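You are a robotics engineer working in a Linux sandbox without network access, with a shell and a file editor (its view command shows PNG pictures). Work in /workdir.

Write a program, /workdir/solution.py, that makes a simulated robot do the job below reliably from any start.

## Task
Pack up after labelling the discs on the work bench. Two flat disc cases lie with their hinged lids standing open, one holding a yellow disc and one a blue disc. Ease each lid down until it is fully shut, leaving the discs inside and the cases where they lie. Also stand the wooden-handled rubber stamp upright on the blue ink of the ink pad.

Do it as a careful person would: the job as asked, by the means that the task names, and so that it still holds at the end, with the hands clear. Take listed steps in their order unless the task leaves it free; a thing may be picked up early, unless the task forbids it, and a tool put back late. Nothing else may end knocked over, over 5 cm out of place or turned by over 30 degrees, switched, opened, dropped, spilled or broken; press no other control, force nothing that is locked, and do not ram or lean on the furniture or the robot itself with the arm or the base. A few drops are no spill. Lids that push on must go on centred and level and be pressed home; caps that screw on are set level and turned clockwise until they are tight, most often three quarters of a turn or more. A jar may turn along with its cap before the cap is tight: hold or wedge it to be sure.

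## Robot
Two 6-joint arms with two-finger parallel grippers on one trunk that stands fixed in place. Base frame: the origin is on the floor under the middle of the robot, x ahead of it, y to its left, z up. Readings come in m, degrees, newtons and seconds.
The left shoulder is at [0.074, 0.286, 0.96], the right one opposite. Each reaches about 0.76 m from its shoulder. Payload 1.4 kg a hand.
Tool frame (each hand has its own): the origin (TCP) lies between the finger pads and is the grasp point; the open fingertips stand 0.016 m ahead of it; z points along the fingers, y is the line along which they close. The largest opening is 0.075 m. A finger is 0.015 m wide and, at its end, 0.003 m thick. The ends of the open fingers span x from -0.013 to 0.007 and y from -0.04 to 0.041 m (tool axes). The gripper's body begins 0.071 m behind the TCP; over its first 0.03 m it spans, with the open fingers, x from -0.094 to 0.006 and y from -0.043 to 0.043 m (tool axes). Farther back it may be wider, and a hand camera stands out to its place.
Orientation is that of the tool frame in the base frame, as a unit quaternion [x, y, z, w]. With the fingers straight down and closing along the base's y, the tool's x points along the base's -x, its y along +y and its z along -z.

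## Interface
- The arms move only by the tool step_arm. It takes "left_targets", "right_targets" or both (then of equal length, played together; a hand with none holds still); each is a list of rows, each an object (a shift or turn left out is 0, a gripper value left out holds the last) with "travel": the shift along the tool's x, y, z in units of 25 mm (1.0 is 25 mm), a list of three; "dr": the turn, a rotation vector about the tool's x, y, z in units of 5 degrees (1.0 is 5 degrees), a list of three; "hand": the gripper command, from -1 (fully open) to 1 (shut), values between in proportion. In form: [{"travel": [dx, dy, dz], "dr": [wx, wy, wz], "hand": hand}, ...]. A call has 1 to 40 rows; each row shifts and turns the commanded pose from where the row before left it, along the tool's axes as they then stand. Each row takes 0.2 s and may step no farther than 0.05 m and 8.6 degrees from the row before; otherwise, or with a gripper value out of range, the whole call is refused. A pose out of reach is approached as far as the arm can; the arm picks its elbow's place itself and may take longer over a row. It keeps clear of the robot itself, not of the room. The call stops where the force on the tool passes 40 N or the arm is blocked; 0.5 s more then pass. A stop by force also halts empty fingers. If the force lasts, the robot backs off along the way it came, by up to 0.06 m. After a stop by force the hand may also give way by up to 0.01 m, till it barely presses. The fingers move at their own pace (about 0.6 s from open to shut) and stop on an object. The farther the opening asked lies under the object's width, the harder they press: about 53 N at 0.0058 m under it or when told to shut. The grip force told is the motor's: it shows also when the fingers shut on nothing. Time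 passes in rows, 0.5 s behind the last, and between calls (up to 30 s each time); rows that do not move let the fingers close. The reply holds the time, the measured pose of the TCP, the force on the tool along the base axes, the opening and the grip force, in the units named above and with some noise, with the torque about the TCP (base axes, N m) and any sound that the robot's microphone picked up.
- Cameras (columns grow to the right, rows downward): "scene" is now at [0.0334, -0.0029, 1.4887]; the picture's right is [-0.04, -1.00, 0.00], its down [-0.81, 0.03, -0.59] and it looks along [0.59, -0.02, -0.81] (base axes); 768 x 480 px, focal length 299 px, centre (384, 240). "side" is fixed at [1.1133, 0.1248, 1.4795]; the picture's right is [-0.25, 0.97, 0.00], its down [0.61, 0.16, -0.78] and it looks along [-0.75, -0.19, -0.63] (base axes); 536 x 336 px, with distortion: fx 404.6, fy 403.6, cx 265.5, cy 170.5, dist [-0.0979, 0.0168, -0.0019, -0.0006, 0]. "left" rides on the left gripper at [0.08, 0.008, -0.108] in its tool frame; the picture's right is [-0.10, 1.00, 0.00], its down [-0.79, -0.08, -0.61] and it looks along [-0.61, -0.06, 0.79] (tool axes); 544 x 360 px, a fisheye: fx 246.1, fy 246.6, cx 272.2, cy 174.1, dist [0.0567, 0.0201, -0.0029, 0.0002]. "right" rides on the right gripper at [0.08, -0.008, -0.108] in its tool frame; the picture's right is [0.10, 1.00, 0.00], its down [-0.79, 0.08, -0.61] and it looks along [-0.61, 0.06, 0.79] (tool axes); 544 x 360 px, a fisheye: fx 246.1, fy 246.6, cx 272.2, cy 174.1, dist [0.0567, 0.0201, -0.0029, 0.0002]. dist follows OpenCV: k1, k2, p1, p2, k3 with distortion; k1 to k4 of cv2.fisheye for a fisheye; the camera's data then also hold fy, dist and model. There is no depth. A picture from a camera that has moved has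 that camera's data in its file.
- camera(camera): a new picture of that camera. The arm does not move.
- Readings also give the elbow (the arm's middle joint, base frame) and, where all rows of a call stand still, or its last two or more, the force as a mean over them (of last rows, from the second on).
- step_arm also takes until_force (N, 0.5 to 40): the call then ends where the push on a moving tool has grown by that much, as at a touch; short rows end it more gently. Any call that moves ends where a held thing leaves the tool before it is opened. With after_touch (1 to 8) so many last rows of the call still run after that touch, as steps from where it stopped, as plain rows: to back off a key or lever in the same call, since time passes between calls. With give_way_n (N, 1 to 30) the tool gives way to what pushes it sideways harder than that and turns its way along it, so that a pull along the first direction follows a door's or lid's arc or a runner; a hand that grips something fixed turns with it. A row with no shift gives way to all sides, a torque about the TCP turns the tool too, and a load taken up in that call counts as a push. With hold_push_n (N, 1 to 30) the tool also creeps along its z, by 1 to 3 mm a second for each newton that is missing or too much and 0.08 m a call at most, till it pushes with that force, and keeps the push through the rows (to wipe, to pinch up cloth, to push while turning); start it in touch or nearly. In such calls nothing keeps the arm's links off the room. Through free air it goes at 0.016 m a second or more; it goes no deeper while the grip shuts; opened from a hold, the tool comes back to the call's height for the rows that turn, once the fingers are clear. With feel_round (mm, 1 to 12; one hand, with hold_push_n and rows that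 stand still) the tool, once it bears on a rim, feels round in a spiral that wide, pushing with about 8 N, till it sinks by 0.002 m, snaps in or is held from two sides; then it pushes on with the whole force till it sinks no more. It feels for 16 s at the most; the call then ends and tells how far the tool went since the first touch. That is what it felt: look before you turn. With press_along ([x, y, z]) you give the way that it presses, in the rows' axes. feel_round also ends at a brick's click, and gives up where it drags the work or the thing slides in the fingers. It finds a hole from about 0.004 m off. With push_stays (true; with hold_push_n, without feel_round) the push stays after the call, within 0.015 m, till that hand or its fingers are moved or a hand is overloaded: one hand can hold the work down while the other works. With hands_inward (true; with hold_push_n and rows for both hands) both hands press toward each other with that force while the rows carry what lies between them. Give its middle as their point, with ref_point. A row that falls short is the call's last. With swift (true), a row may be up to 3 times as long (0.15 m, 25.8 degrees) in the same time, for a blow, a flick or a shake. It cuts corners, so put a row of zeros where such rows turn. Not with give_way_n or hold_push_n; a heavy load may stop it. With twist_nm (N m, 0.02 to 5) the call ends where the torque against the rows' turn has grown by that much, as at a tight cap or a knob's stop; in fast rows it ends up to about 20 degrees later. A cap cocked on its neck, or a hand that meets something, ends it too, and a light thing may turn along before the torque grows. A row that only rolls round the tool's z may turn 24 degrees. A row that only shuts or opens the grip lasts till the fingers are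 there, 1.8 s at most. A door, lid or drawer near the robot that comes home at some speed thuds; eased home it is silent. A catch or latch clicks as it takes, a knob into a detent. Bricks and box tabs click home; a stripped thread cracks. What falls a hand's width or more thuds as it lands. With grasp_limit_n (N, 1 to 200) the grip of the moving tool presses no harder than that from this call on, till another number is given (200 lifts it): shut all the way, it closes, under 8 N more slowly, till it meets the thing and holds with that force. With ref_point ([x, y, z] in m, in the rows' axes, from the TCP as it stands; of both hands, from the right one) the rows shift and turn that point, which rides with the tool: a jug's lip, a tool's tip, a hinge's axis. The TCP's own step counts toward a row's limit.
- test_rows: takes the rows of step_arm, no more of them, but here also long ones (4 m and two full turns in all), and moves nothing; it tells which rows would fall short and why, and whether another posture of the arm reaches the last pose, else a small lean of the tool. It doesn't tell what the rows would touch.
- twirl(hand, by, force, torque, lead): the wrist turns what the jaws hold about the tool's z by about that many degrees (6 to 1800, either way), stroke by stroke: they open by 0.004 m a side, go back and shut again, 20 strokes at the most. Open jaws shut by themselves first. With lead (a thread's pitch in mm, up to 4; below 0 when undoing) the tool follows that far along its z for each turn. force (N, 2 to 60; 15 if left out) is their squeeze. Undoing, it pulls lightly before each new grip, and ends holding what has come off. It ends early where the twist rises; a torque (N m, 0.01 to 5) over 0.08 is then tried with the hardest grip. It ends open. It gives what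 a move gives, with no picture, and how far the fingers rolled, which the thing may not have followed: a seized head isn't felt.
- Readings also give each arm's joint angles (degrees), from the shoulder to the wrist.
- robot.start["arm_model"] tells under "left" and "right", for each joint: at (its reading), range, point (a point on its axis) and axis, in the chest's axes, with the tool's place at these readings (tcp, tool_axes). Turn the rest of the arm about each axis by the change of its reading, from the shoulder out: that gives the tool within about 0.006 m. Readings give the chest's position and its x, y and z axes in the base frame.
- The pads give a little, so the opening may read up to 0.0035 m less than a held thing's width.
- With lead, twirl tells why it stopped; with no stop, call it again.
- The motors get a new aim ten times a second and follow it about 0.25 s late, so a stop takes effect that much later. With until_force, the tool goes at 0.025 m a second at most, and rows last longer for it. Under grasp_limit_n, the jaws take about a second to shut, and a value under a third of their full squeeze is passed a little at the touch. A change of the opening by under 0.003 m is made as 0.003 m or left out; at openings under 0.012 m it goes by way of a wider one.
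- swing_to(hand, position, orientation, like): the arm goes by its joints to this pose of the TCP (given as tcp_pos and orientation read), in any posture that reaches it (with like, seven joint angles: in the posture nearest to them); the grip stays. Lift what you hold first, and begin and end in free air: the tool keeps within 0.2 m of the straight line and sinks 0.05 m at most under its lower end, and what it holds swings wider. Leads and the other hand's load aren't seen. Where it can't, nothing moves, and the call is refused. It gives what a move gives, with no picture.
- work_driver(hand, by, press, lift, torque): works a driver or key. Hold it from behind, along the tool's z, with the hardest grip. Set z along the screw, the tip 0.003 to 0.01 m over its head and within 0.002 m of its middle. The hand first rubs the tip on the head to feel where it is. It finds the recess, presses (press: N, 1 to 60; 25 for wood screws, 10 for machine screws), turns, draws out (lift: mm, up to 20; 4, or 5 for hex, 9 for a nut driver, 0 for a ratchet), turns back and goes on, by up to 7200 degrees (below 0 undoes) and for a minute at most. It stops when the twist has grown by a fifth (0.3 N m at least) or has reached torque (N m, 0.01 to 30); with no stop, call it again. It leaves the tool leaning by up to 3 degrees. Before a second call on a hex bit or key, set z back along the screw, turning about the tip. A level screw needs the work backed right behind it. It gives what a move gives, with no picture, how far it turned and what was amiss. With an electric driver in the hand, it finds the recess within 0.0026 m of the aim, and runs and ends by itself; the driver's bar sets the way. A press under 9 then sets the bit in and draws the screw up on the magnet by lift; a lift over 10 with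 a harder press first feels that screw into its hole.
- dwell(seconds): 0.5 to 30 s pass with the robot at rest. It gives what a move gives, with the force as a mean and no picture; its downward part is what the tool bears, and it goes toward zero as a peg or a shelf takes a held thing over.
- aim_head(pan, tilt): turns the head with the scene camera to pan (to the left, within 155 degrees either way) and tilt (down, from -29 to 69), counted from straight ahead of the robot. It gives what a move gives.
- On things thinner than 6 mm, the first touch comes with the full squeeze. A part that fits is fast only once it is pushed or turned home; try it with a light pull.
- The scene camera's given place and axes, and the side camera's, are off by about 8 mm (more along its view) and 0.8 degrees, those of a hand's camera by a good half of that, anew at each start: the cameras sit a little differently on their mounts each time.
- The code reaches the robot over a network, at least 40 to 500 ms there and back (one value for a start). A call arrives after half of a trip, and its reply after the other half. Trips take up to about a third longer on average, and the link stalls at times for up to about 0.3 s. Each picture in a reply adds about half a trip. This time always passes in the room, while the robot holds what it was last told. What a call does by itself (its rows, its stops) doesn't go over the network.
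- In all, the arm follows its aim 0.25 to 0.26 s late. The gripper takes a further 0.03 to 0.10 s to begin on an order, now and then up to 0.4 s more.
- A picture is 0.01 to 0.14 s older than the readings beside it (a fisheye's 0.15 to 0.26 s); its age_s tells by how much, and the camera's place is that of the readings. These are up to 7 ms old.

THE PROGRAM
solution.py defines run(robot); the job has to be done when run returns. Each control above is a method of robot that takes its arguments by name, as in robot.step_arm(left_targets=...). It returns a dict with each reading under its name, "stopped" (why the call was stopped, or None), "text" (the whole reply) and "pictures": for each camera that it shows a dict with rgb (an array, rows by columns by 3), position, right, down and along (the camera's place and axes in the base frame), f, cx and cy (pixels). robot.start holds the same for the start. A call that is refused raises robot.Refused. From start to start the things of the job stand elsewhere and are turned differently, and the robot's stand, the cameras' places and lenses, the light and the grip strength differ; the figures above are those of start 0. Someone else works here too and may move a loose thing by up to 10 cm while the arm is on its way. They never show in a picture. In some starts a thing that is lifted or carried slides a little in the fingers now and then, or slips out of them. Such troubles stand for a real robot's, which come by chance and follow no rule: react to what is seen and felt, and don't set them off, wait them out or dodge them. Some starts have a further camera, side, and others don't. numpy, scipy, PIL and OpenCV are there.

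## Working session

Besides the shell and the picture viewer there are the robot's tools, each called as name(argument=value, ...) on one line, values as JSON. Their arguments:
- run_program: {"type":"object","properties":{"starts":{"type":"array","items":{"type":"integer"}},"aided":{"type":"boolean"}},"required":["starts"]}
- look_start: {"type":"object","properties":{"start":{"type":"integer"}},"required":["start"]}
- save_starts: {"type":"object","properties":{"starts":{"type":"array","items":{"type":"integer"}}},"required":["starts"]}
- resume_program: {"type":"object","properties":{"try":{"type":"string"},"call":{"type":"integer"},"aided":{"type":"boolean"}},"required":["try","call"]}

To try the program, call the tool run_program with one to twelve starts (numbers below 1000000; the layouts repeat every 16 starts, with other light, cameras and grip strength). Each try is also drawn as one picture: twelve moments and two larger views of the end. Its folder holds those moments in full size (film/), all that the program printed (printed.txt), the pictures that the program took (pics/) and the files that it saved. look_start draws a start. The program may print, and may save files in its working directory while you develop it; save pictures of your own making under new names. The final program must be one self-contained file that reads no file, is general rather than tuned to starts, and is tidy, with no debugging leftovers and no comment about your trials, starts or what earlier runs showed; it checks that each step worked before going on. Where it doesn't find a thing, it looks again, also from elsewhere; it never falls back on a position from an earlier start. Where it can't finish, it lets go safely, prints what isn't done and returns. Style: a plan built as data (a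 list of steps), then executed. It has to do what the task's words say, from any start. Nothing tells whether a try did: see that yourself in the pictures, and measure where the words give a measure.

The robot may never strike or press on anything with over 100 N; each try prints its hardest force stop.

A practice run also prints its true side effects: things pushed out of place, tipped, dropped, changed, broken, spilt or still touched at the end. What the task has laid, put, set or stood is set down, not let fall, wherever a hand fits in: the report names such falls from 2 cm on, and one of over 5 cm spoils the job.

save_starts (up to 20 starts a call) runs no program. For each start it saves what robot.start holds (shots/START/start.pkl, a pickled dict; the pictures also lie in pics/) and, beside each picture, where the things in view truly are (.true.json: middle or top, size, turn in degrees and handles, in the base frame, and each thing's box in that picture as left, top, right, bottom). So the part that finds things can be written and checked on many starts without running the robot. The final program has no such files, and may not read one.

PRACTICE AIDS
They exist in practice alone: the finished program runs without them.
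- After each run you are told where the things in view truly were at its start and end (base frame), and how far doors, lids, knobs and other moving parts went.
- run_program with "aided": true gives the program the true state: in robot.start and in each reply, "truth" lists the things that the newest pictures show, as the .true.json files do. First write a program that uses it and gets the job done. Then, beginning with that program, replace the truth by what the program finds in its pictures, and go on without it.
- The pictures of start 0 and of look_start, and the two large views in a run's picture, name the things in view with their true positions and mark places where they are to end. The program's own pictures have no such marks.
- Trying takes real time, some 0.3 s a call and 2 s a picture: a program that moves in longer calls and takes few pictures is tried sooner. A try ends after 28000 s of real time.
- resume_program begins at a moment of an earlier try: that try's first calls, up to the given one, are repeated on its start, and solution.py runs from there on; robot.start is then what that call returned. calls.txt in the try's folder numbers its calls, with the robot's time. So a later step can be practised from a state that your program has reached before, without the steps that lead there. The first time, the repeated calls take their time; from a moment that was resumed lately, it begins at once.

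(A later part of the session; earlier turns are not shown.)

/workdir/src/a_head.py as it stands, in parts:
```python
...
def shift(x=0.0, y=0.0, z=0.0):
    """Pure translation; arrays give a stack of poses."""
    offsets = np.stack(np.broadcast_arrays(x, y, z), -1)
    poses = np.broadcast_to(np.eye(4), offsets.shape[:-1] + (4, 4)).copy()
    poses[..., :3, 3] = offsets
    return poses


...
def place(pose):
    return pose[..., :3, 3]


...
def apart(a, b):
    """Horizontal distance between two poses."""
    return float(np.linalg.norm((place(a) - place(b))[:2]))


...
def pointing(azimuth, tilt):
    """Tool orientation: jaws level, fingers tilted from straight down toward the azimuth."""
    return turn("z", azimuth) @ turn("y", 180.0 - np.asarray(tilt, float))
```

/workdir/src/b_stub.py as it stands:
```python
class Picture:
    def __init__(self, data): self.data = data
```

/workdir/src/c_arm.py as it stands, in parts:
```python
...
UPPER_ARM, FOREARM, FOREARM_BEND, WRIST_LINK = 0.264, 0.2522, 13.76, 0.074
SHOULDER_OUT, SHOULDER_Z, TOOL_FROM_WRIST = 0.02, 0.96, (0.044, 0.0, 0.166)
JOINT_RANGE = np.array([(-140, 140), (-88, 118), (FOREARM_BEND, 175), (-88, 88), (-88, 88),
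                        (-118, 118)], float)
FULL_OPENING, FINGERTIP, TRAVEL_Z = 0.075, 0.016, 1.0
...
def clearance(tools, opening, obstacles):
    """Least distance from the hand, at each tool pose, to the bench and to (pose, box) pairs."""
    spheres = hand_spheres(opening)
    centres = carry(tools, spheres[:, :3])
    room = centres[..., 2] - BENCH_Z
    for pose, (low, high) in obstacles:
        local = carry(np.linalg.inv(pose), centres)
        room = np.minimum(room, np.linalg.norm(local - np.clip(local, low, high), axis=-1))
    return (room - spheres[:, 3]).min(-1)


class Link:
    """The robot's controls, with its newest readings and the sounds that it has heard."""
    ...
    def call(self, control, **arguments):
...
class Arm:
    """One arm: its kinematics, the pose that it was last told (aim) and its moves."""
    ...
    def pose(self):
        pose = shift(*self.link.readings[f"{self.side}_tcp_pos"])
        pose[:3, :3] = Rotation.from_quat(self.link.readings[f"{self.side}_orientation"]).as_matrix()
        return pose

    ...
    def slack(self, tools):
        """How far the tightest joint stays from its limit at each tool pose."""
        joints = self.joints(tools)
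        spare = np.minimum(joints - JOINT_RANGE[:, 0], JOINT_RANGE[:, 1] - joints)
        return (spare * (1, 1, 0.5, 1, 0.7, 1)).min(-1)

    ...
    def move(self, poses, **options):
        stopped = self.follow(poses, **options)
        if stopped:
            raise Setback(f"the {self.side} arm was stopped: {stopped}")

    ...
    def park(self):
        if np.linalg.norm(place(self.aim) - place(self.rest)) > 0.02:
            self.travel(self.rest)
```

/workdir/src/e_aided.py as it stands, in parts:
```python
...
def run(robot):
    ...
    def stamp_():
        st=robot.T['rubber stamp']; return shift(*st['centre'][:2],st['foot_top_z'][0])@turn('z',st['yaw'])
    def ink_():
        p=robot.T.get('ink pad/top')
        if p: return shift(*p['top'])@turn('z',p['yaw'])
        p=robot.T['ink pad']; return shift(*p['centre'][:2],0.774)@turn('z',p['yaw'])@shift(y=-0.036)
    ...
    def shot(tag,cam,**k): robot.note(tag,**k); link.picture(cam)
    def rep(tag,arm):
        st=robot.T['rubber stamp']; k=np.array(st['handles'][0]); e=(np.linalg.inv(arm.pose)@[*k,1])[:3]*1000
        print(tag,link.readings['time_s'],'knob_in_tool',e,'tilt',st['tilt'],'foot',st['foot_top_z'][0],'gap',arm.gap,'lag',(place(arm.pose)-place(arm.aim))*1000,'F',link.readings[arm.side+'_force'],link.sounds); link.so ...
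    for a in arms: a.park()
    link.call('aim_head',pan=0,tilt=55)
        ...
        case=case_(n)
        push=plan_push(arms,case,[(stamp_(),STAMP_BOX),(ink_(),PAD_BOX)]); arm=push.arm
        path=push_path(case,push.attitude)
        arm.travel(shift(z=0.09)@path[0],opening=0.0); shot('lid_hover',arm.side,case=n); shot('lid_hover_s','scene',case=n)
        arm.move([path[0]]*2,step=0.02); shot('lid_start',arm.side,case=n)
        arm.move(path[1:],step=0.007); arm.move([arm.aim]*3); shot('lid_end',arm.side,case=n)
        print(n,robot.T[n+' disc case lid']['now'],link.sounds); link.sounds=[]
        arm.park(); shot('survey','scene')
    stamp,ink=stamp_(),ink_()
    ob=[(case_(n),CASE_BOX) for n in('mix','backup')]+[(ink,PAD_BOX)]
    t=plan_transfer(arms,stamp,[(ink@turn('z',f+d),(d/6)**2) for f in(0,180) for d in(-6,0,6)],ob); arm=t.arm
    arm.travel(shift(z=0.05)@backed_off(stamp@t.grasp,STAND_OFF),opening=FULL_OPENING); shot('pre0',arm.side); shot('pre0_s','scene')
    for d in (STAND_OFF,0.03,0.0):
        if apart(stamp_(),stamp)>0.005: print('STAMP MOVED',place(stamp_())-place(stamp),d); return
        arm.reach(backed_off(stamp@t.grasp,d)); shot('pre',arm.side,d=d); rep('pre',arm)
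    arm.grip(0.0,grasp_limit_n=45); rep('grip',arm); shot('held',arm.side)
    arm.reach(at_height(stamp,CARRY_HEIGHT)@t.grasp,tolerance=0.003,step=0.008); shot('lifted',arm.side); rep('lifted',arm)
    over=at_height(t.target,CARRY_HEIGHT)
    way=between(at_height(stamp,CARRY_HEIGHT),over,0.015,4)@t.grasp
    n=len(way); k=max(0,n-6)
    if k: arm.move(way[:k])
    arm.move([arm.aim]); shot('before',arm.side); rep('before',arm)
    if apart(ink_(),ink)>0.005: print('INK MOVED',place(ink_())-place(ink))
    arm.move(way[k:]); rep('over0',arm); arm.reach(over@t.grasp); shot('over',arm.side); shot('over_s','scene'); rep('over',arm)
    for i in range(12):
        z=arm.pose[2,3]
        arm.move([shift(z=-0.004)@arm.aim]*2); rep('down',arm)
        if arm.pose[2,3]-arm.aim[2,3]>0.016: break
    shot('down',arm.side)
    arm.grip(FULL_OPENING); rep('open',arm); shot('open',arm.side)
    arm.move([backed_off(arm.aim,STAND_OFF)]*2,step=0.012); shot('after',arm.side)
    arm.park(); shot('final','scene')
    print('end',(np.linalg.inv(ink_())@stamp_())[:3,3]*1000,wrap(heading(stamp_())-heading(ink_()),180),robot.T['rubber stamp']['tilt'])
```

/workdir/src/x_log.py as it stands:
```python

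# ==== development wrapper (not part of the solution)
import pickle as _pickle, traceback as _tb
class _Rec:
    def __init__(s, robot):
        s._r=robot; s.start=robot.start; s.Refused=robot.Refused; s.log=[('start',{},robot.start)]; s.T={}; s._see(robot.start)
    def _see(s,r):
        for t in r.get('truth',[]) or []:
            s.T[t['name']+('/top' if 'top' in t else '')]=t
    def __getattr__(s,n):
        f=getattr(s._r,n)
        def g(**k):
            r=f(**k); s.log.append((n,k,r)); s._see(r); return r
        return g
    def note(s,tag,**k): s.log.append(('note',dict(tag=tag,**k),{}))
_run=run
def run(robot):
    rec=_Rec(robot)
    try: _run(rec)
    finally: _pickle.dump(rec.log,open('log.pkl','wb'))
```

resume_program(try="runs/006_start6", call=43, aided=true)

```text
start 6: the program ran to its end; ended at 105 s after 73 calls; force stops 0; side effects: stamp is still touched; picture: runs/007_start6/film.png
truly, at the start (base frame, m): mix disc case lid middle [0.55, -0.297, 0.833], turned to 100.0 degrees (shut 0.0, open 170.0); backup disc case lid middle [0.55, 0.053, 0.833], turned to 100.0 degrees (shut 0.0, open 170.0); rubber stamp middle [0.394, -0.119, 0.799], turned 149.0 degrees; ink pad top [0.729, -0.066, 0.774], turned 19.0 degrees; backup disc case middle [0.55, 0.122, 0.764], turned -180.0 degrees; backup disc middle [0.55, 0.13, 0.765], turned -180.0 degrees
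truly, at the end (base frame, m): mix disc case lid middle [0.55, -0.221, 0.77], turned to -0.0 degrees (shut 0.0, open 170.0); backup disc case lid middle [0.55, 0.128, 0.77], turned to -0.0 degrees (shut 0.0, open 170.0); rubber stamp middle [0.719, -0.068, 0.848], turned -161.0 degrees; ink pad top [0.729, -0.066, 0.774], turned 19.0 degrees; ink pad middle [0.717, -0.032, 0.768], turned 19.0 degrees; kitchen scale tare button middle [0.804, 0.145, 0.779], slid to -0.0 (shut 0.0, open 0.002); mix disc middle [0.55, -0.219, 0.765], turned -180.0 degrees; sponge middle [0.965, -0.05, 0.776]; mix disc case middle [0.55, -0.228, 0.764], turned -180.0 degrees; backup disc case middle [0.55, 0.122, 0.764], turned 180.0 degrees; backup disc middle [0.55, 0.13, 0.765], turned 180.0 degrees; desk fan speed dial middle [0.915, -0.32, 0.807], turned to 0.0 degrees (shut 0.0, open 120.0); kitchen scale middle [0.89, 0.2, 0.769], turned -90.0 degrees; spray bottle trigger middle [1.038, -0.04, 0.985], turned to -0.0 degrees (shut 0.0, open 20.0); spray bottle middle [1.075, -0.04, 0.895], turned 0.0 degrees; desk fan middle [0.985, -0.32, 0.959], turned -90.0 degrees
truly, parts that move: mix disc case lid turns from 0 (shut) to 170 (open) degrees: 100 at the start, -0 to 100 on the way, -0 at the end; backup disc case lid turns from 0 (shut) to 170 (open) degrees: 100 at the start, -0 to 100 on the way, -0 at the end; desk fan vanes turns from 0 (shut) to 180 (open) degrees: -0 at the start, -0 to -0 on the way, -0 at the end; desk fan speed dial turns from 0 (shut) to 120 (open) degrees: 0 at the start, 0 to 0 on the way, 0 at the end; spray bottle trigger turns from 0 (shut) to 20 (open) degrees: -0 at the start, -0 to -0 on the way, -0 at the end; kitchen scale tare button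 slides from 0 (shut) to 2 (open) mm: -0 at the start, -0 to -0 on the way, -0 at the end
A 77.2 kit [ 1.7 -2.4 -4.3] tilt 6 knobz 0.854 z 0.8531 aimz 0.8712 el 81.2
B 0.015 79.3 kit [27.4 -1.7 -3.7] tilt 7 knobz 0.855 z 0.8767 aimz 0.8712 el 26.2
   t 79.3 kit [30.6 -2.3 -3.3] tilt 8 knobz 0.852 z 0.8767 aimz 0.8712 el 26.2
   t 79.3 kit [31.9 -2.  -3.6] tilt 8 knobz 0.851 z 0.8767 aimz 0.8712 el 26.2
   t 79.3 kit [35.4 -1.9 -1.6] tilt 8 knobz 0.847 z 0.8767 aimz 0.8712 el 26.2
   t 79.3 kit [38.9 -1.3 -1.7] tilt 9 knobz 0.844 z 0.8767 aimz 0.8712 el 26.2
   d 80.9 kit [ 6.2 -1.8 -9.4] tilt 6 knobz 0.87 z 0.8704 aimz 0.8712 el 25.9
A 82.9 kit [-31.1  -0.1  -4.9] tilt 5 knobz 0.894 z 0.865 aimz 0.8712 el 79.0
B 0.006 86.7 kit [30.3 -1.8 -1.9] tilt 7 knobz 0.85 z 0.8752 aimz 0.8712 el 26.8
   t 86.7 kit [32.1 -1.2 -3. ] tilt 8 knobz 0.849 z 0.8752 aimz 0.8712 el 26.8
   t 86.7 kit [32.1 -1.2 -3. ] tilt 8 knobz 0.849 z 0.8752 aimz 0.8712 el 26.8
   t 86.7 kit [28.2 -1.5 -4.2] tilt 8 knobz 0.853 z 0.8752 aimz 0.8712 el 26.8
   t 86.7 kit [24.3 -1.9 -5.4] tilt 7 knobz 0.857 z 0.8752 aimz 0.8712 el 26.8
   d 88.3 kit [ 4.8 -1.9 -9.1] tilt 5 knobz 0.878 z 0.8775 aimz 0.8712 el 26.5
A 92.1 kit [ 1.4 -5.3 -3.9] tilt 6 knobz 0.858 z 0.857 aimz 0.8712 el 80.0
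s 93.0 kit [ 0.5 -1.5 -4.5] tilt 5 knobz 0.875 z 0.8731 aimz 0.8712 el 77.4
s 94.0 kit [ 0.6 -2.4 -4.5] tilt 5 knobz 0.872 z 0.8702 aimz 0.8712 el 73.5
s 94.8 kit [ 1.2 -2.2 -5.3] tilt 6 knobz 0.874 z 0.8723 aimz 0.8712 el 68.3
s 95.7 kit [ 1.2 -1.9 -4.9] tilt 6 knobz 0.873 z 0.8715 aimz 0.8712 el 63.2
s 96.5 kit [ 1.4 -1.5 -4.2] tilt 6 knobz 0.874 z 0.873 aimz 0.8712 el 57.1
s 97.3 kit [ 1.3 -1.7 -4.8] tilt 6 knobz 0.874 z 0.8726 aimz 0.8712 el 50.0
s 98.1 kit [ 2.  -2.1 -5.1] tilt 6 knobz 0.871 z 0.8701 aimz 0.8712 el 41.6
s 99.0 kit [22.3 -1.9 -4.2] tilt 7 knobz 0.866 z 0.8833 aimz 0.8712 el 27.4
0.22 0.1 ['NO', 'NO', 'NO', 'ok', 'ok', 'ok', 'ok']
0.26 0.1 ['NO', 'NO', 'NO', 'ok', 'ok', 'ok', 'ok']
left hand would fall short: row 2 (row 2: the arm would meet the robot's body; short by 0.025 m and 0.0 degrees; no clear posture reaches the last pose from here; it does with the tool turned by [3.0, 15.0, 0.0] degrees about the base axes)
0.28 0.1 ['NO', 'NO', 'NO', 'ok', 'ok', 'ok', 'ok']
0.3 0.1 ['NO', 'NO', 'NO', 'ok', 'ok', 'ok', 'ok']
0.32 0.1 ['NO', 'NO', 'ok', 'ok', 'ok', 'ok', 'ok']
0.34 0.1 ['ok', 'ok', 'ok', 'ok', 'ok', 'ok', 'ok']
0.36 0.1 ['ok', 'ok', 'ok', 'ok', 'ok', 'ok', 'ok']
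```

```bash
cd /workdir/src; cat > e_exp.py <<'E'
import time
np.set_printoptions(precision=1,suppress=True,linewidth=200)
def run(robot):
    robot.start.setdefault('pictures',{})
    link=Link(robot); link.call('dwell',seconds=0.5); arm=Arm(link,'right')
    def kz(): return round(1000*robot.T['rubber stamp']['handles'][0][2])
    def rd(): return '[t %.1f read %.0f true %d el %.0f]'%(link.readings['time_s'],1000*arm.pose[2,3],kz(),link.readings['right_joint angles'][3])
    def series(n,sl):
        o=[]
        for i in range(n):
            time.sleep(sl); link.call('test_rows',right_targets=[{}]); o.append(kz())
        return o
    A=shift(z=0.02)@arm.aim; arm.move([A]); print('A',rd(),series(5,0)); link.call('dwell',seconds=0.5); print(rd())
    B=shift(0.729,-0.065,A[2,3])@pointing(19,59)
    for sl in (0,0.06,0.11):
        arm.move([B],step=0.012); print('B',sl,rd(),series(16,sl)); link.call('dwell',seconds=0.5); print('   ',rd(),series(5,0.05))
        arm.move([A],step=0.012); print('A',rd(),series(8,sl)); link.call('dwell',seconds=0.5); print('   ',rd())
    B=shift(0.729,-0.065,0.851)@pointing(19,65)
    arm.move([B],step=0.012); print('B65',rd(),series(10,0.06)); link.call('dwell',seconds=0.5); print('   ',rd(),series(5,0.05))
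E
cat a_head.py b_stub.py c_arm.py d_plan.py e_exp.py x_log.py > ../solution.py
```

```text
(no output)
```

resume_program(try="runs/006_start6", call=43, aided=true)

```text
start 6: the program ran to its end; ended at 120 s after 124 calls; force stops 0; side effects: stamp is still touched; picture: runs/008_start6/film.png
truly, at the start (base frame, m): mix disc case lid middle [0.55, -0.297, 0.833], turned to 100.0 degrees (shut 0.0, open 170.0); backup disc case lid middle [0.55, 0.053, 0.833], turned to 100.0 degrees (shut 0.0, open 170.0); rubber stamp middle [0.394, -0.119, 0.799], turned 149.0 degrees; ink pad top [0.729, -0.066, 0.774], turned 19.0 degrees; backup disc case middle [0.55, 0.122, 0.764], turned -180.0 degrees; backup disc middle [0.55, 0.13, 0.765], turned -180.0 degrees
truly, at the end (base frame, m): mix disc case lid middle [0.55, -0.221, 0.77], turned to -0.0 degrees (shut 0.0, open 170.0); backup disc case lid middle [0.55, 0.128, 0.77], turned to -0.0 degrees (shut 0.0, open 170.0); rubber stamp middle [0.727, -0.066, 0.83], turned -161.0 degrees; ink pad top [0.729, -0.066, 0.774], turned 19.0 degrees; ink pad middle [0.717, -0.032, 0.768], turned 19.0 degrees; kitchen scale tare button middle [0.804, 0.145, 0.779], slid to -0.0 (shut 0.0, open 0.002); sponge middle [0.965, -0.05, 0.776]; mix disc middle [0.55, -0.219, 0.765], turned -180.0 degrees; mix disc case middle [0.55, -0.228, 0.764], turned -180.0 degrees; backup disc case middle [0.55, 0.122, 0.764], turned 180.0 degrees; desk fan speed dial middle [0.915, -0.32, 0.807], turned to 0.0 degrees (shut 0.0, open 120.0); kitchen scale middle [0.89, 0.2, 0.769], turned -90.0 degrees; spray bottle trigger middle [1.038, -0.04, 0.985], turned to -0.0 degrees (shut 0.0, open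 20.0); spray bottle middle [1.075, -0.04, 0.895], turned 0.0 degrees; desk fan middle [0.985, -0.32, 0.959], turned -90.0 degrees; desk fan vanes middle [0.943, -0.32, 1.025], turned to -0.0 degrees (shut 0.0, open 180.0)
truly, parts that move: mix disc case lid turns from 0 (shut) to 170 (open) degrees: 100 at the start, -0 to 100 on the way, -0 at the end; backup disc case lid turns from 0 (shut) to 170 (open) degrees: 100 at the start, -0 to 100 on the way, -0 at the end; kitchen scale tare button slides from 0 (shut) to 2 (open) mm: -0 at the start, -0 to -0 on the way, -0 at the end; desk fan speed dial turns from 0 (shut) to 120 (open) degrees: 0 at the start, 0 to 0 on the way, 0 at the end; spray bottle trigger turns from 0 (shut) to 20 (open) degrees: -0 at the start, -0 to -0 on the way, -0 at the end; desk fan vanes turns from 0 (shut) to 180 (open) degrees: -0 at the start, -0 to -0 on the way, -0 at the end
A [t 77.2 read 853 true 854 el 81] [854, 854, 854, 854, 854]
[t 78.9 read 853 true 854 el 81]
B 0 [t 81.2 read 875 true 851 el 27] [847, 846, 846, 847, 852, 857, 862, 868, 873, 877, 878, 878, 878, 878, 878, 878]
    [t 84.1 read 878 true 878 el 27] [878, 878, 878, 878, 878]
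A [t 87.1 read 860 true 870 el 80] [867, 864, 858, 858, 858, 858, 858, 858]
    [t 89.4 read 857 true 858 el 81]
B 0.06 [t 91.6 read 877 true 853 el 27] [850, 848, 848, 857, 866, 872, 875, 875, 875, 875, 875, 875, 875, 875, 875, 875]
    [t 95.9 read 875 true 875 el 27] [875, 875, 875, 875, 875]
A [t 98.9 read 859 true 871 el 80] [865, 861, 860, 860, 860, 860, 860, 860]
    [t 101.4 read 859 true 860 el 80]
B 0.11 [t 103.6 read 875 true 851 el 26] [849, 842, 840, 845, 855, 864, 869, 869, 869, 869, 869, 869, 869, 869, 869, 869]
    [t 108.3 read 870 true 870 el 25] [870, 870, 870, 870, 870]
A [t 111.5 read 857 true 883 el 80] [879, 863, 857, 857, 857, 857, 857, 857]
    [t 114.5 read 856 true 857 el 80]
B65 [t 116.7 read 852 true 851 el 48] [852, 852, 852, 852, 852, 852, 852, 852, 852, 852]
    [t 119.5 read 852 true 852 el 48] [852, 852, 852, 852, 852]
```

```bash
cd /workdir; python3 - <<'E'
import pickle
L=pickle.load(open('runs/008_start6/log.pkl','rb'))
for n,k,r in L[8:38]:
    t=[x for x in r.get('truth',[]) if x['name']=='rubber stamp']
    print(n,r.get('time_s'),r.get('right_tcp_pos'),r.get('right_joint angles'),t[0]['handles'],t[0]['tilt'],t[0]['yaw'])
print(L[9][2]['text'])
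E
sed -n 44,66p runs/008_start6/calls.txt | tr '\n' ';'
```

```text
dwell 78.9 [0.6363, -0.0799, 0.8532] [24.5, 48.9, 0.0, 81.2, -5.8, 106.0, 10.1] [[0.632, -0.083, 0.854]] 6 -174.0
step_arm 81.2 [0.7316, -0.0625, 0.8754] [19.6, 75.0, 0.0, 27.2, 18.0, 90.4, 0.2] [[0.716, -0.07, 0.851]] 7 -161.0
test_rows None None None [[0.714, -0.07, 0.847]] 8 -161.0
test_rows None None None [[0.713, -0.071, 0.846]] 8 -161.0
test_rows None None None [[0.713, -0.071, 0.846]] 8 -161.0
test_rows None None None [[0.713, -0.071, 0.847]] 8 -161.0
test_rows None None None [[0.715, -0.07, 0.852]] 8 -161.0
test_rows None None None [[0.716, -0.07, 0.857]] 7 -161.0
test_rows None None None [[0.718, -0.069, 0.862]] 7 -161.0
test_rows None None None [[0.72, -0.068, 0.868]] 6 -161.0
test_rows None None None [[0.721, -0.068, 0.873]] 6 -161.0
test_rows None None None [[0.722, -0.068, 0.877]] 6 -161.0
test_rows None None None [[0.722, -0.068, 0.878]] 5 -161.0
test_rows None None None [[0.722, -0.068, 0.878]] 5 -161.0
test_rows None None None [[0.722, -0.068, 0.878]] 5 -161.0
test_rows None None None [[0.722, -0.068, 0.878]] 5 -161.0
test_rows None None None [[0.722, -0.068, 0.878]] 5 -161.0
test_rows None None None [[0.722, -0.068, 0.878]] 5 -161.0
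dwell 84.1 [0.7312, -0.0629, 0.878] [19.5, 74.9, 0.0, 26.9, 18.6, 90.4, 0.2] [[0.722, -0.068, 0.878]] 5 -161.0
test_rows None None None [[0.722, -0.068, 0.878]] 5 -161.0
test_rows None None None [[0.722, -0.068, 0.878]] 5 -161.0
test_rows None None None [[0.722, -0.068, 0.878]] 5 -161.0
test_rows None None None [[0.722, -0.068, 0.878]] 5 -161.0
test_rows None None None [[0.722, -0.068, 0.878]] 5 -161.0
step_arm 87.1 [0.641, -0.0808, 0.8596] [24.1, 48.8, 0.0, 80.1, -5.4, 105.2, 9.3] [[0.644, -0.084, 0.87]] 5 -174.0
test_rows None None None [[0.642, -0.084, 0.867]] 5 -174.0
test_rows None None None [[0.64, -0.085, 0.864]] 5 -174.0
test_rows None None None [[0.636, -0.087, 0.858]] 6 -174.0
test_rows None None None [[0.636, -0.087, 0.858]] 6 -174.0
test_rows None None None [[0.636, -0.087, 0.858]] 6 -174.0
time_s: 81.2
left_tcp_pos: [0.2395, 0.4523, 1.0207]
left_orientation: [-0.216, 0.971, 0.025, 0.103]
left_force: [1.8, 0.5, 0.6]
left_torque: [0.02, 0.02, 0.03]
left_finger_gap: 0.0
left_finger_force: 44.4
left_joint angles: [-39.8, -8.9, 0.0, 102.6, 74.4, 87.1, -14.4]
left_elbow: [0.044, 0.2869, 1.221]
right_tcp_pos: [0.7316, -0.0625, 0.8754]
right_orientation: [-0.145, 0.855, 0.083, 0.491]
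right_force: [-15.0, -5.2, -0.4]
right_torque: [0.05, -0.09, -0.04]
right_finger_gap: 0.0282
right_finger_force: 39.8
right_joint angles: [19.6, 75.0, 0.0, 27.2, 18.0, 90.4, 0.2]
right_elbow: [0.3189, -0.208, 1.028]
right joints allow a turn about the tool's z of: [120.0, -120.0]
chest position: [0.0001, 0.0002, 0.9598]
chest axes: [[1.0, 0.0, 0.0], [0.0, 1.0, 0.0], [0.0, 0.0, 1.0]]
head pan, tilt: [0.1, 54.9]
44 76.4 s dwell;45 77.2 s step_arm;46 77.4 s test_rows;47 77.5 s test_rows;48 77.6 s test_rows;49 77.7 s test_rows;50 77.8 s test_rows;51 78.9 s dwell;52 81.2 s step_arm;53 81.3 s test_rows;54 81.4 s test_rows;55 81.5 s test_rows;56 81.6 s test_rows;57 81.7 s test_rows;58 81.8 s test_rows;59 81.9 s test_rows;60 82.1 s test_rows;61 82.2 s test_rows;62 82.3 s test_rows;63 82.4 s test_rows;64 82.5 s test_rows;65 82.7 s test_rows;66 82.8 s test_rows;
```

```bash
cd /workdir/src; python3 - <<'E'
import re
s=open('c_arm.py').read()
s=s.replace("""JOINT_RANGE = np.array([(-140, 140), (-88, 118), (FOREARM_BEND, 175), (-88, 88), (-88, 88),
                        (-118, 118)], float)""","""# The elbow is kept well bent: a nearly straight arm holds its height badly.
JOINT_RANGE = np.array([(-140, 140), (-88, 118), (36, 175), (-88, 88), (-88, 88), (-118, 118)], float)
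TRUNK = (np.eye(4), ((-0.2, -0.45, 0.0), (0.165, 0.45, 0.852)))""")
s=s.replace("(spare * (1, 1, 0.5, 1, 0.7, 1))","(spare * (1, 1, 1, 1, 0.7, 1))")
s=s.replace("for pose, (low, high) in obstacles:","for pose, (low, high) in [TRUNK, *obstacles]:")
open('c_arm.py','w').write(s)
s=open('e_aided.py').read()
a=s.index("    stamp,ink=stamp_(),ink_()"); 
body=s[a:]
body=body.replace("print('STAMP MOVED',place(stamp_())-place(stamp),d); return","print('STAMP MOVED',1000*(place(stamp_())-place(stamp)),d); arm.park(); return")
body=body.replace("    if apart(ink_(),ink)>0.005: print('INK MOVED',place(ink_())-place(ink))\n","    if apart(ink_(),ink)>0.005: print('INK MOVED',1000*(place(ink_())-place(ink))); return\n")
body=body.replace("if k: arm.move(way[:k])","if k: arm.move(way[:k]); rep('before0',arm)")
body=body.replace("    for i in range(12):","    if arm.gap<0.015: print('LOST'); arm.park(); shot('lost','scene'); return\n    for i in range(12):").replace("; rep('down',arm)","").replace("shot('down',arm.side)","shot('down',arm.side); rep('down',arm)")
s=s[:a]+body
s=s.replace("        print(tag,link.readings","        print(tag,file=OUT,end=' '); print(link.readings").replace(",link.sounds); link.sounds=[]\n    for a",",link.sounds,'el',link.readings[arm.side+'_joint angles'][3],file=OUT,flush=True); link.sounds=[]\n    for a").replace("def run(robot):","def run(robot):\n    OUT=open('rep.txt','w')")
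open('e_aided.py','w').write(s)
E
cd ..; python3 t_plan.py; cd src; cat a_head.py b_stub.py c_arm.py d_plan.py e_aided.py x_log.py > ../solution.py
```

```text
 0 r az 45 t 20 | l az 20 t 45 |  r cost 0.0 tilt 44 d 0 [ 45.  13. 143. -20.  -5.   5.] [ 9. 51. 75. 11.  6. -6.] [28. 42.]
 1 r az 45 t 20 | l az 20 t 45 |  r cost 0.0 tilt 44 d 0 [ 33.  36. 103.   4. -27.  32.] [ 26.  55.  65.  25. -29.  35.] [44. 42.]
 2 r az 35 t 25 | l az 15 t 50 |  r cost 8.1 tilt 62 d 6 [ 27.  40. 103.  40.  62. -92.] [ 25.  73.  43.   4. -21.  12.] [14. 28.]
 3 r az 45 t 20 | l az 20 t 30 |  l cost 0.0 tilt 44 d 0 [-28.   6. 150. -16. -21.  24.] [-27.  55.  66.  19. -20.  22.] [44. 42.]
 4 r az 45 t 20 | l az 5 t 35 |  r cost 0.6 tilt 59 d 0 [ 40.  39. 106.   3.  52. -51.] [23. 65. 57. -1. -4.  3.] [21. 27.]
 5 r az 35 t 25 | l az 20 t 45 |  r cost 0.3 tilt 56 d 0 [ 52.  33. 120. -26. -22.  16.] [19. 64. 58.  2.  1. -1.] [29. 31.]
 6 r az 35 t 25 | l az 15 t 50 |  r cost 4.4 tilt 62 d 0 [ 47.  28. 125.   6. -60.  66.] [19. 73. 44.  1. -0.  0.] [14. 28.]
 7 r az 45 t 20 | l az 25 t 35 |  l cost 0.1 tilt 53 d 0 [-34.  34. 116. -22. -10.   8.] [-23.  60.  63.   4.  -8.   6.] [37. 39.]
 8 r az 45 t 20 | l az 20 t 45 |  l cost 0.0 tilt 44 d 0 [-42.  45.  87.  18. -34.  44.] [-32.  55.  64.  27. -30.  37.] [28. 42.]
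 9 r az 45 t 20 | l az 20 t 45 |  r cost 0.3 tilt 56 d 0 [ 35.  28. 128. -28.  27. -20.] [22. 63. 58.  2. -1.  0.] [29. 39.]
10 r az 45 t 20 | l az 10 t 35 |  l cost 0.0 tilt 44 d 0 [-26.  24. 120.  25. -43.  74.] [-28.  55.  66.  25. -29.  36.] [44. 42.]
11 r az 45 t 20 | l az 25 t 35 |  r cost 0.2 tilt 56 d 0 [ 35.  27. 121.  20.  55. -76.] [ 26.  61.  61.   8. -31.  24.] [29. 43.]
12 r az 45 t 20 | l az 25 t 35 |  l cost 0.8 tilt 59 d 0 [-51.  41.  99.  31.  59. -80.] [-24.  66.  56.  -1.   3.  -2.] [21. 28.]
13 r az 35 t 25 | l az 15 t 50 |  r cost 0.0 tilt 50 d 0 [ 24.  29. 114.  25.  49. -75.] [27. 58. 64.  8. -7.  6.] [44. 43.]
14 r az 45 t 20 | l az 20 t 45 |  r cost 0.0 tilt 44 d 0 [ 46.  35. 103.  13. -35.  47.] [ 32.  54.  65.  34. -36.  50.] [39. 42.]
15 r az 45 t 20 | l az 20 t 45 |  r cost 0.0 tilt 47 d 0 [ 27.  30. 112.  32.  47. -82.] [27. 58. 63. 13. -9.  9.] [45. 43.]
```

run_program(starts=[1,2,3,4,5,7,10,12], aided=true)

```text
start 1: the program ran to its end; ended at 106 s after 67 calls; force stops 0; side effects: none; picture: runs/009_start1/film.png
truly, at the start (base frame, m): mix disc case lid middle [0.5, -0.297, 0.833], turned to 100.0 degrees (shut 0.0, open 170.0); backup disc case lid middle [0.5, 0.053, 0.833], turned to 100.0 degrees (shut 0.0, open 170.0); rubber stamp middle [0.501, -0.081, 0.799], turned -176.0 degrees; ink pad top [0.61, -0.1, 0.774], turned -6.0 degrees; backup disc middle [0.5, 0.13, 0.765], turned -180.0 degrees; backup disc case middle [0.5, 0.122, 0.764], turned -180.0 degrees; mix disc case middle [0.5, -0.228, 0.764], turned -180.0 degrees; mix disc middle [0.5, -0.22, 0.765], turned -180.0 degrees
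truly, at the end (base frame, m): mix disc case lid middle [0.5, -0.222, 0.77], turned to -0.0 degrees (shut 0.0, open 170.0); backup disc case lid middle [0.5, 0.129, 0.77], turned to -0.0 degrees (shut 0.0, open 170.0); rubber stamp middle [0.614, -0.098, 0.813], turned 174.0 degrees; ink pad top [0.613, -0.099, 0.774], turned -5.0 degrees; mix disc case middle [0.5, -0.228, 0.764], turned -180.0 degrees; mix disc middle [0.5, -0.22, 0.765], turned -180.0 degrees; track sheet middle [0.58, 0.39, 0.76], turned -86.0 degrees
truly, parts that move: mix disc case lid turns from 0 (shut) to 170 (open) degrees: 100 at the start, -0 to 100 on the way, -0 at the end; backup disc case lid turns from 0 (shut) to 170 (open) degrees: 100 at the start, -0 to 100 on the way, -0 at the end; desk fan vanes turns from 0 (shut) to 180 (open) degrees: -0 at the start, -0 to -0 on the way, -0 at the end; desk fan speed dial turns from 0 (shut) to 120 (open) degrees: 0 at the start, 0 to 0 on the way, 0 at the end; left charger contact spring slides from 0 (shut) to 4 (open) mm: -0 at the start, -0 to -0 on the way, -0 at the end; kitchen scale tare button slides from 0 (shut) to 2 (open) mm: -0 at the start, -0 to -0 on the way, -0 at the end
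mix -0.0 ['click']
backup -0.0 ['click']
end [0.9 1.1 0. ] -1.0 0

start 2: the program crashed; ended at 54 s after 25 calls; force stops 0; side effects: none; picture: runs/009_start2/film.png
truly, at the start (base frame, m): mix disc case lid middle [0.55, -0.297, 0.833], turned to 100.0 degrees (shut 0.0, open 170.0); backup disc case lid middle [0.55, 0.053, 0.833], turned to 100.0 degrees (shut 0.0, open 170.0); rubber stamp middle [0.342, -0.016, 0.799], turned -82.0 degrees; ink pad top [0.716, -0.055, 0.774], turned -25.0 degrees; backup disc case middle [0.55, 0.122, 0.764], turned -180.0 degrees; backup disc middle [0.55, 0.13, 0.765], turned -180.0 degrees
truly, at the end (base frame, m): mix disc case lid middle [0.55, -0.221, 0.77], turned to -0.0 degrees (shut 0.0, open 170.0); backup disc case lid middle [0.55, 0.129, 0.77], turned to -0.0 degrees (shut 0.0, open 170.0); rubber stamp middle [0.342, -0.016, 0.799], turned -82.0 degrees; ink pad top [0.716, -0.055, 0.774], turned -25.0 degrees; mix disc case middle [0.55, -0.228, 0.764], turned -180.0 degrees; mix disc middle [0.55, -0.219, 0.765], turned -180.0 degrees
truly, parts that move: mix disc case lid turns from 0 (shut) to 170 (open) degrees: 100 at the start, -0 to 100 on the way, -0 at the end; backup disc case lid turns from 0 (shut) to 170 (open) degrees: 100 at the start, -0 to 100 on the way, -0 at the end; desk fan vanes turns from 0 (shut) to 180 (open) degrees: -0 at the start, -0 to -0 on the way, -0 at the end; desk fan speed dial turns from 0 (shut) to 120 (open) degrees: 0 at the start, 0 to 0 on the way, 0 at the end; left charger contact spring slides from 0 (shut) to 4 (open) mm: -0 at the start, -0 to -0 on the way, -0 at the end; black hub tooth slides from 0 (shut) to 2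 (open) mm: -0 at the start, -0 to -0 on the way, -0 at the end
mix -0.0 ['click']
backup -0.0 ['click']
Traceback (most recent call last):
  File "solution.py", line 423, in run
    try: _run(rec)
         ~~~~^^^^^
  File "solution.py", line 382, in run
    arm.travel(shift(z=0.05)@backed_off(stamp@t.grasp,STAND_OFF),opening=FULL_OPENING); shot('pre0',arm.side); shot('pre0_s','scene')
    ~~~~~~~~~~^^^^^^^^^^^^^^^^^^^^^^^^^^^^^^^^^^^^^^^^^^^^^^^^^^^^^^^^^^^^^^^^^^^^^^^^
  File "solution.py", line 270, in travel
    self.move([start, *arc, end, target], step=0.04, swing=8.0, opening=opening)
    ~~~~~~~~~^^^^^^^^^^^^^^^^^^^^^^^^^^^^^^^^^^^^^^^^^^^^^^^^^^^^^^^^^^^^^^^^^^^
  File "solution.py", line 240, in move
    raise Setback(f"the {self.side} arm was stopped: {stopped}")
<run_path>.Setback: the right arm was stopped: it fell short

start 3: the program ran to its end; ended at 107 s after 68 calls; force stops 0; side effects: none; picture: runs/009_start3/film.png
truly, at the start (base frame, m): mix disc case lid middle [0.5, -0.247, 0.833], turned to 100.0 degrees (shut 0.0, open 170.0); backup disc case lid middle [0.5, 0.103, 0.833], turned to 100.0 degrees (shut 0.0, open 170.0); rubber stamp middle [0.323, 0.107, 0.799], turned -92.0 degrees; ink pad top [0.573, -0.011, 0.774], turned -89.0 degrees; backup disc case middle [0.5, 0.172, 0.764], turned -180.0 degrees; backup disc middle [0.5, 0.18, 0.765], turned -180.0 degrees; ink pad middle [0.609, -0.01, 0.768], turned -89.0 degrees; mix disc case middle [0.5, -0.178, 0.764], turned -180.0 degrees; mix disc middle [0.5, -0.17, 0.765], turned -180.0 degrees
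truly, at the end (base frame, m): mix disc case lid middle [0.5, -0.172, 0.77], turned to -0.0 degrees (shut 0.0, open 170.0); backup disc case lid middle [0.5, 0.178, 0.77], turned to -0.0 degrees (shut 0.0, open 170.0); rubber stamp middle [0.58, -0.015, 0.813], turned -91.0 degrees; ink pad top [0.577, -0.012, 0.774], turned -89.0 degrees; track sheet middle [0.58, 0.44, 0.76], turned -86.0 degrees; backup disc middle [0.5, 0.18, 0.765], turned -180.0 degrees; mix disc case middle [0.5, -0.178, 0.764], turned 180.0 degrees
truly, parts that move: mix disc case lid turns from 0 (shut) to 170 (open) degrees: 100 at the start, -0 to 100 on the way, -0 at the end; backup disc case lid turns from 0 (shut) to 170 (open) degrees: 100 at the start, -0 to 100 on the way, -0 at the end; desk fan vanes turns from 0 (shut) to 180 (open) degrees: -0 at the start, -0 to -0 on the way, -0 at the end; desk fan speed dial turns from 0 (shut) to 120 (open) degrees: 0 at the start, 0 to 0 on the way, 0 at the end; left charger contact spring slides from 0 (shut) to 4 (open) mm: -0 at the start, -0 to -0 on the way, -0 at the end; kitchen scale tare button slides from 0 (shut) to 2 (open) mm: -0 at the start, -0 to -0 on the way, -0 at the end; spray bottle trigger turns from 0 (shut) to 20 (open) degrees: -0 at the start, -0 to -0 on the way, -0 at the end
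mix -0.0 ['click']
backup -0.0 ['click']
end [3.1 2.9 0. ] -2.0 0

start 4: the program ran to its end; ended at 98 s after 53 calls; force stops 0; side effects: stamp tipped; picture: runs/009_start4/film.png
truly, at the start (base frame, m): mix disc case lid middle [0.5, -0.297, 0.833], turned to 100.0 degrees (shut 0.0, open 170.0); backup disc case lid middle [0.5, 0.053, 0.833], turned to 100.0 degrees (shut 0.0, open 170.0); rubber stamp middle [0.345, 0.082, 0.799], turned 171.0 degrees; ink pad top [0.69, -0.042, 0.774], turned 82.0 degrees; backup disc middle [0.5, 0.13, 0.765], turned -180.0 degrees; backup disc case middle [0.5, 0.122, 0.764], turned -180.0 degrees; mix disc case middle [0.5, -0.228, 0.764], turned -180.0 degrees; mix disc middle [0.5, -0.22, 0.765], turned -180.0 degrees; track sheet middle [0.58, 0.39, 0.76], turned -86.0 degrees
truly, at the end (base frame, m): mix disc case lid middle [0.5, -0.222, 0.77], turned to -0.0 degrees (shut 0.0, open 170.0); backup disc case lid middle [0.5, 0.128, 0.77], turned to -0.0 degrees (shut 0.0, open 170.0); rubber stamp middle [0.36, 0.132, 0.776], turned 158.0 degrees; ink pad top [0.69, -0.042, 0.774], turned 82.0 degrees; mix disc case middle [0.5, -0.228, 0.764], turned -180.0 degrees; mix disc middle [0.5, -0.22, 0.765], turned -180.0 degrees; track sheet middle [0.58, 0.39, 0.76], turned -86.0 degrees
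truly, parts that move: mix disc case lid turns from 0 (shut) to 170 (open) degrees: 100 at the start, -0 to 100 on the way, -0 at the end; backup disc case lid turns from 0 (shut) to 170 (open) degrees: 100 at the start, -0 to 100 on the way, -0 at the end; desk fan vanes turns from 0 (shut) to 180 (open) degrees: -0 at the start, -0 to -0 on the way, -0 at the end; desk fan speed dial turns from 0 (shut) to 120 (open) degrees: 0 at the start, 0 to 0 on the way, 0 at the end; left charger contact spring slides from 0 (shut) to 4 (open) mm: -0 at the start, -0 to -0 on the way, -0 at the end; kitchen scale tare button slides from 0 (shut) to 2 (open) mm: -0 at the start, -0 to -0 on the way, -0 at the end; spray bottle trigger turns from 0 (shut) to 20 (open) degrees: -0 at the start, -0 to -0 on the way, -0 at the end
mix -0.0 ['click']
backup -0.0 ['click']
LOST

start 5: the program ran to its end; ended at 108 s after 68 calls; force stops 0; side effects: none; picture: runs/009_start5/film.png
truly, at the start (base frame, m): mix disc case lid middle [0.55, -0.247, 0.833], turned to 100.0 degrees (shut 0.0, open 170.0); backup disc case lid middle [0.55, 0.103, 0.833], turned to 100.0 degrees (shut 0.0, open 170.0); rubber stamp middle [0.404, 0.052, 0.799], turned 41.0 degrees; ink pad top [0.694, -0.079, 0.774], turned -144.0 degrees; backup disc case middle [0.55, 0.172, 0.764], turned -180.0 degrees; backup disc middle [0.55, 0.18, 0.765], turned -180.0 degrees
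truly, at the end (base frame, m): mix disc case lid middle [0.55, -0.172, 0.77], turned to -0.0 degrees (shut 0.0, open 170.0); backup disc case lid middle [0.55, 0.178, 0.77], turned to -0.0 degrees (shut 0.0, open 170.0); rubber stamp middle [0.703, -0.076, 0.813], turned 35.0 degrees; ink pad top [0.698, -0.077, 0.774], turned -145.0 degrees
truly, parts that move: mix disc case lid turns from 0 (shut) to 170 (open) degrees: 100 at the start, -0 to 100 on the way, -0 at the end; backup disc case lid turns from 0 (shut) to 170 (open) degrees: 100 at the start, -0 to 100 on the way, -0 at the end; desk fan vanes turns from 0 (shut) to 180 (open) degrees: -0 at the start, -0 to -0 on the way, -0 at the end; desk fan speed dial turns from 0 (shut) to 120 (open) degrees: 0 at the start, 0 to 0 on the way, 0 at the end; left charger contact spring slides from 0 (shut) to 4 (open) mm: -0 at the start, -0 to -0 on the way, -0 at the end; kitchen scale tare button slides from 0 (shut) to 2 (open) mm: -0 at the start, -0 to -0 on the way, -0 at the end; spray bottle trigger turns from 0 (shut) to 20 (open) degrees: -0 at the start, -0 to -0 on the way, -0 at the end
mix -0.0 ['click']
backup -0.0 ['click']
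end [-4.7  2.   0. ] 0.0 0

start 7: the program ran to its end; ended at 96 s after 68 calls; force stops 0; side effects: none; picture: runs/009_start7/film.png
truly, at the start (base frame, m): mix disc case lid middle [0.5, -0.247, 0.833], turned to 100.0 degrees (shut 0.0, open 170.0); backup disc case lid middle [0.5, 0.103, 0.833], turned to 100.0 degrees (shut 0.0, open 170.0); rubber stamp middle [0.465, -0.004, 0.799], turned -107.0 degrees; ink pad top [0.652, 0.031, 0.774], turned -93.0 degrees; backup disc middle [0.5, 0.18, 0.765], turned -180.0 degrees; backup disc case middle [0.5, 0.172, 0.764], turned -180.0 degrees; mix disc case middle [0.5, -0.178, 0.764], turned -180.0 degrees; mix disc middle [0.5, -0.17, 0.765], turned -180.0 degrees
truly, at the end (base frame, m): mix disc case lid middle [0.5, -0.172, 0.77], turned to -0.0 degrees (shut 0.0, open 170.0); backup disc case lid middle [0.5, 0.178, 0.77], turned to -0.0 degrees (shut 0.0, open 170.0); rubber stamp middle [0.662, 0.029, 0.813], turned -92.0 degrees; ink pad top [0.656, 0.029, 0.774], turned -94.0 degrees; track sheet middle [0.58, 0.44, 0.76], turned -86.0 degrees; backup disc middle [0.5, 0.18, 0.765], turned 180.0 degrees
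truly, parts that move: mix disc case lid turns from 0 (shut) to 170 (open) degrees: 100 at the start, -0 to 100 on the way, -0 at the end; backup disc case lid turns from 0 (shut) to 170 (open) degrees: 100 at the start, -0 to 100 on the way, -0 at the end; desk fan vanes turns from 0 (shut) to 180 (open) degrees: -0 at the start, -0 to -0 on the way, -0 at the end; desk fan speed dial turns from 0 (shut) to 120 (open) degrees: 0 at the start, 0 to 0 on the way, 0 at the end; left charger contact spring slides from 0 (shut) to 4 (open) mm: -0 at the start, -0 to -0 on the way, -0 at the end; kitchen scale tare button slides from 0 (shut) to 2 (open) mm: -0 at the start, -0 to -0 on the way, -0 at the end; spray bottle trigger turns from 0 (shut) to 20 (open) degrees: -0 at the start, -0 to -0 on the way, -0 at the end
mix -0.0 ['click']
backup -0.0 ['click']
end [-0.4  6.   0. ] 2.0 0

start 10: the program ran to its end; ended at 111 s after 67 calls; force stops 0; side effects: none; picture: runs/009_start10/film.png
truly, at the start (base frame, m): mix disc case lid middle [0.5, -0.297, 0.833], turned to 100.0 degrees (shut 0.0, open 170.0); backup disc case lid middle [0.5, 0.053, 0.833], turned to 100.0 degrees (shut 0.0, open 170.0); rubber stamp middle [0.342, 0.072, 0.799], turned 8.0 degrees; ink pad top [0.542, -0.025, 0.774], turned -141.0 degrees; backup disc case middle [0.5, 0.122, 0.764], turned -180.0 degrees; backup disc middle [0.5, 0.13, 0.765], turned -180.0 degrees; ink pad middle [0.565, -0.053, 0.768], turned -141.0 degrees; mix disc case middle [0.5, -0.228, 0.764], turned -180.0 degrees; mix disc middle [0.5, -0.22, 0.765], turned -180.0 degrees
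truly, at the end (base frame, m): mix disc case lid middle [0.5, -0.222, 0.77], turned to -0.0 degrees (shut 0.0, open 170.0); backup disc case lid middle [0.5, 0.128, 0.77], turned to -0.0 degrees (shut 0.0, open 170.0); rubber stamp middle [0.547, -0.028, 0.813], turned 39.0 degrees; ink pad top [0.544, -0.027, 0.774], turned -140.0 degrees; mix disc case middle [0.5, -0.228, 0.764], turned -180.0 degrees; mix disc middle [0.5, -0.22, 0.765], turned -180.0 degrees; track sheet middle [0.58, 0.39, 0.76], turned -86.0 degrees
truly, parts that move: mix disc case lid turns from 0 (shut) to 170 (open) degrees: 100 at the start, -0 to 100 on the way, -0 at the end; backup disc case lid turns from 0 (shut) to 170 (open) degrees: 100 at the start, -0 to 100 on the way, -0 at the end; desk fan vanes turns from 0 (shut) to 180 (open) degrees: -0 at the start, -0 to -0 on the way, -0 at the end; desk fan speed dial turns from 0 (shut) to 120 (open) degrees: 0 at the start, 0 to 0 on the way, 0 at the end; left charger contact spring slides from 0 (shut) to 4 (open) mm: -0 at the start, -0 to -0 on the way, -0 at the end; kitchen scale tare button slides from 0 (shut) to 2 (open) mm: -0 at the start, -0 to -0 on the way, -0 at the end
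mix -0.0 ['click']
backup -0.0 ['click']
end [-1.7  2.7  0. ] -1.0 0

start 12: the program ran to its end; ended at 123 s after 71 calls; force stops 0; side effects: none; picture: runs/009_start12/film.png
truly, at the start (base frame, m): mix disc case lid middle [0.5, -0.247, 0.833], turned to 100.0 degrees (shut 0.0, open 170.0); backup disc case lid middle [0.5, 0.103, 0.833], turned to 100.0 degrees (shut 0.0, open 170.0); rubber stamp middle [0.417, 0.052, 0.799], turned 86.0 degrees; ink pad top [0.687, 0.027, 0.774], turned 31.0 degrees; backup disc case middle [0.5, 0.172, 0.764], turned -180.0 degrees; backup disc middle [0.5, 0.18, 0.765], turned -180.0 degrees; mix disc case middle [0.5, -0.178, 0.764], turned -180.0 degrees; mix disc middle [0.5, -0.17, 0.765], turned -180.0 degrees
truly, at the end (base frame, m): mix disc case lid middle [0.5, -0.172, 0.77], turned to -0.0 degrees (shut 0.0, open 170.0); backup disc case lid middle [0.5, 0.178, 0.77], turned to -0.0 degrees (shut 0.0, open 170.0); rubber stamp middle [0.686, 0.021, 0.813], turned 29.0 degrees; ink pad top [0.688, 0.028, 0.774], turned 29.0 degrees; track sheet middle [0.58, 0.44, 0.76], turned -86.0 degrees
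truly, parts that move: mix disc case lid turns from 0 (shut) to 170 (open) degrees: 100 at the start, -0 to 100 on the way, -0 at the end; backup disc case lid turns from 0 (shut) to 170 (open) degrees: 100 at the start, -0 to 100 on the way, -0 at the end; desk fan vanes turns from 0 (shut) to 180 (open) degrees: -0 at the start, -0 to -0 on the way, -0 at the end; desk fan speed dial turns from 0 (shut) to 120 (open) degrees: 0 at the start, 0 to 0 on the way, 0 at the end; left charger contact spring slides from 0 (shut) to 4 (open) mm: -0 at the start, -0 to -0 on the way, -0 at the end; spray bottle trigger turns from 0 (shut) to 20 (open) degrees: -0 at the start, -0 to -0 on the way, -0 at the end; kitchen scale tare button slides from 0 (shut) to 2 (open) mm: -0 at the start, -0 to -0 on the way, -0 at the end
mix -0.0 ['click']
backup -0.0 ['click']
end [-5.1 -5.2  0. ] 0.0 0
```

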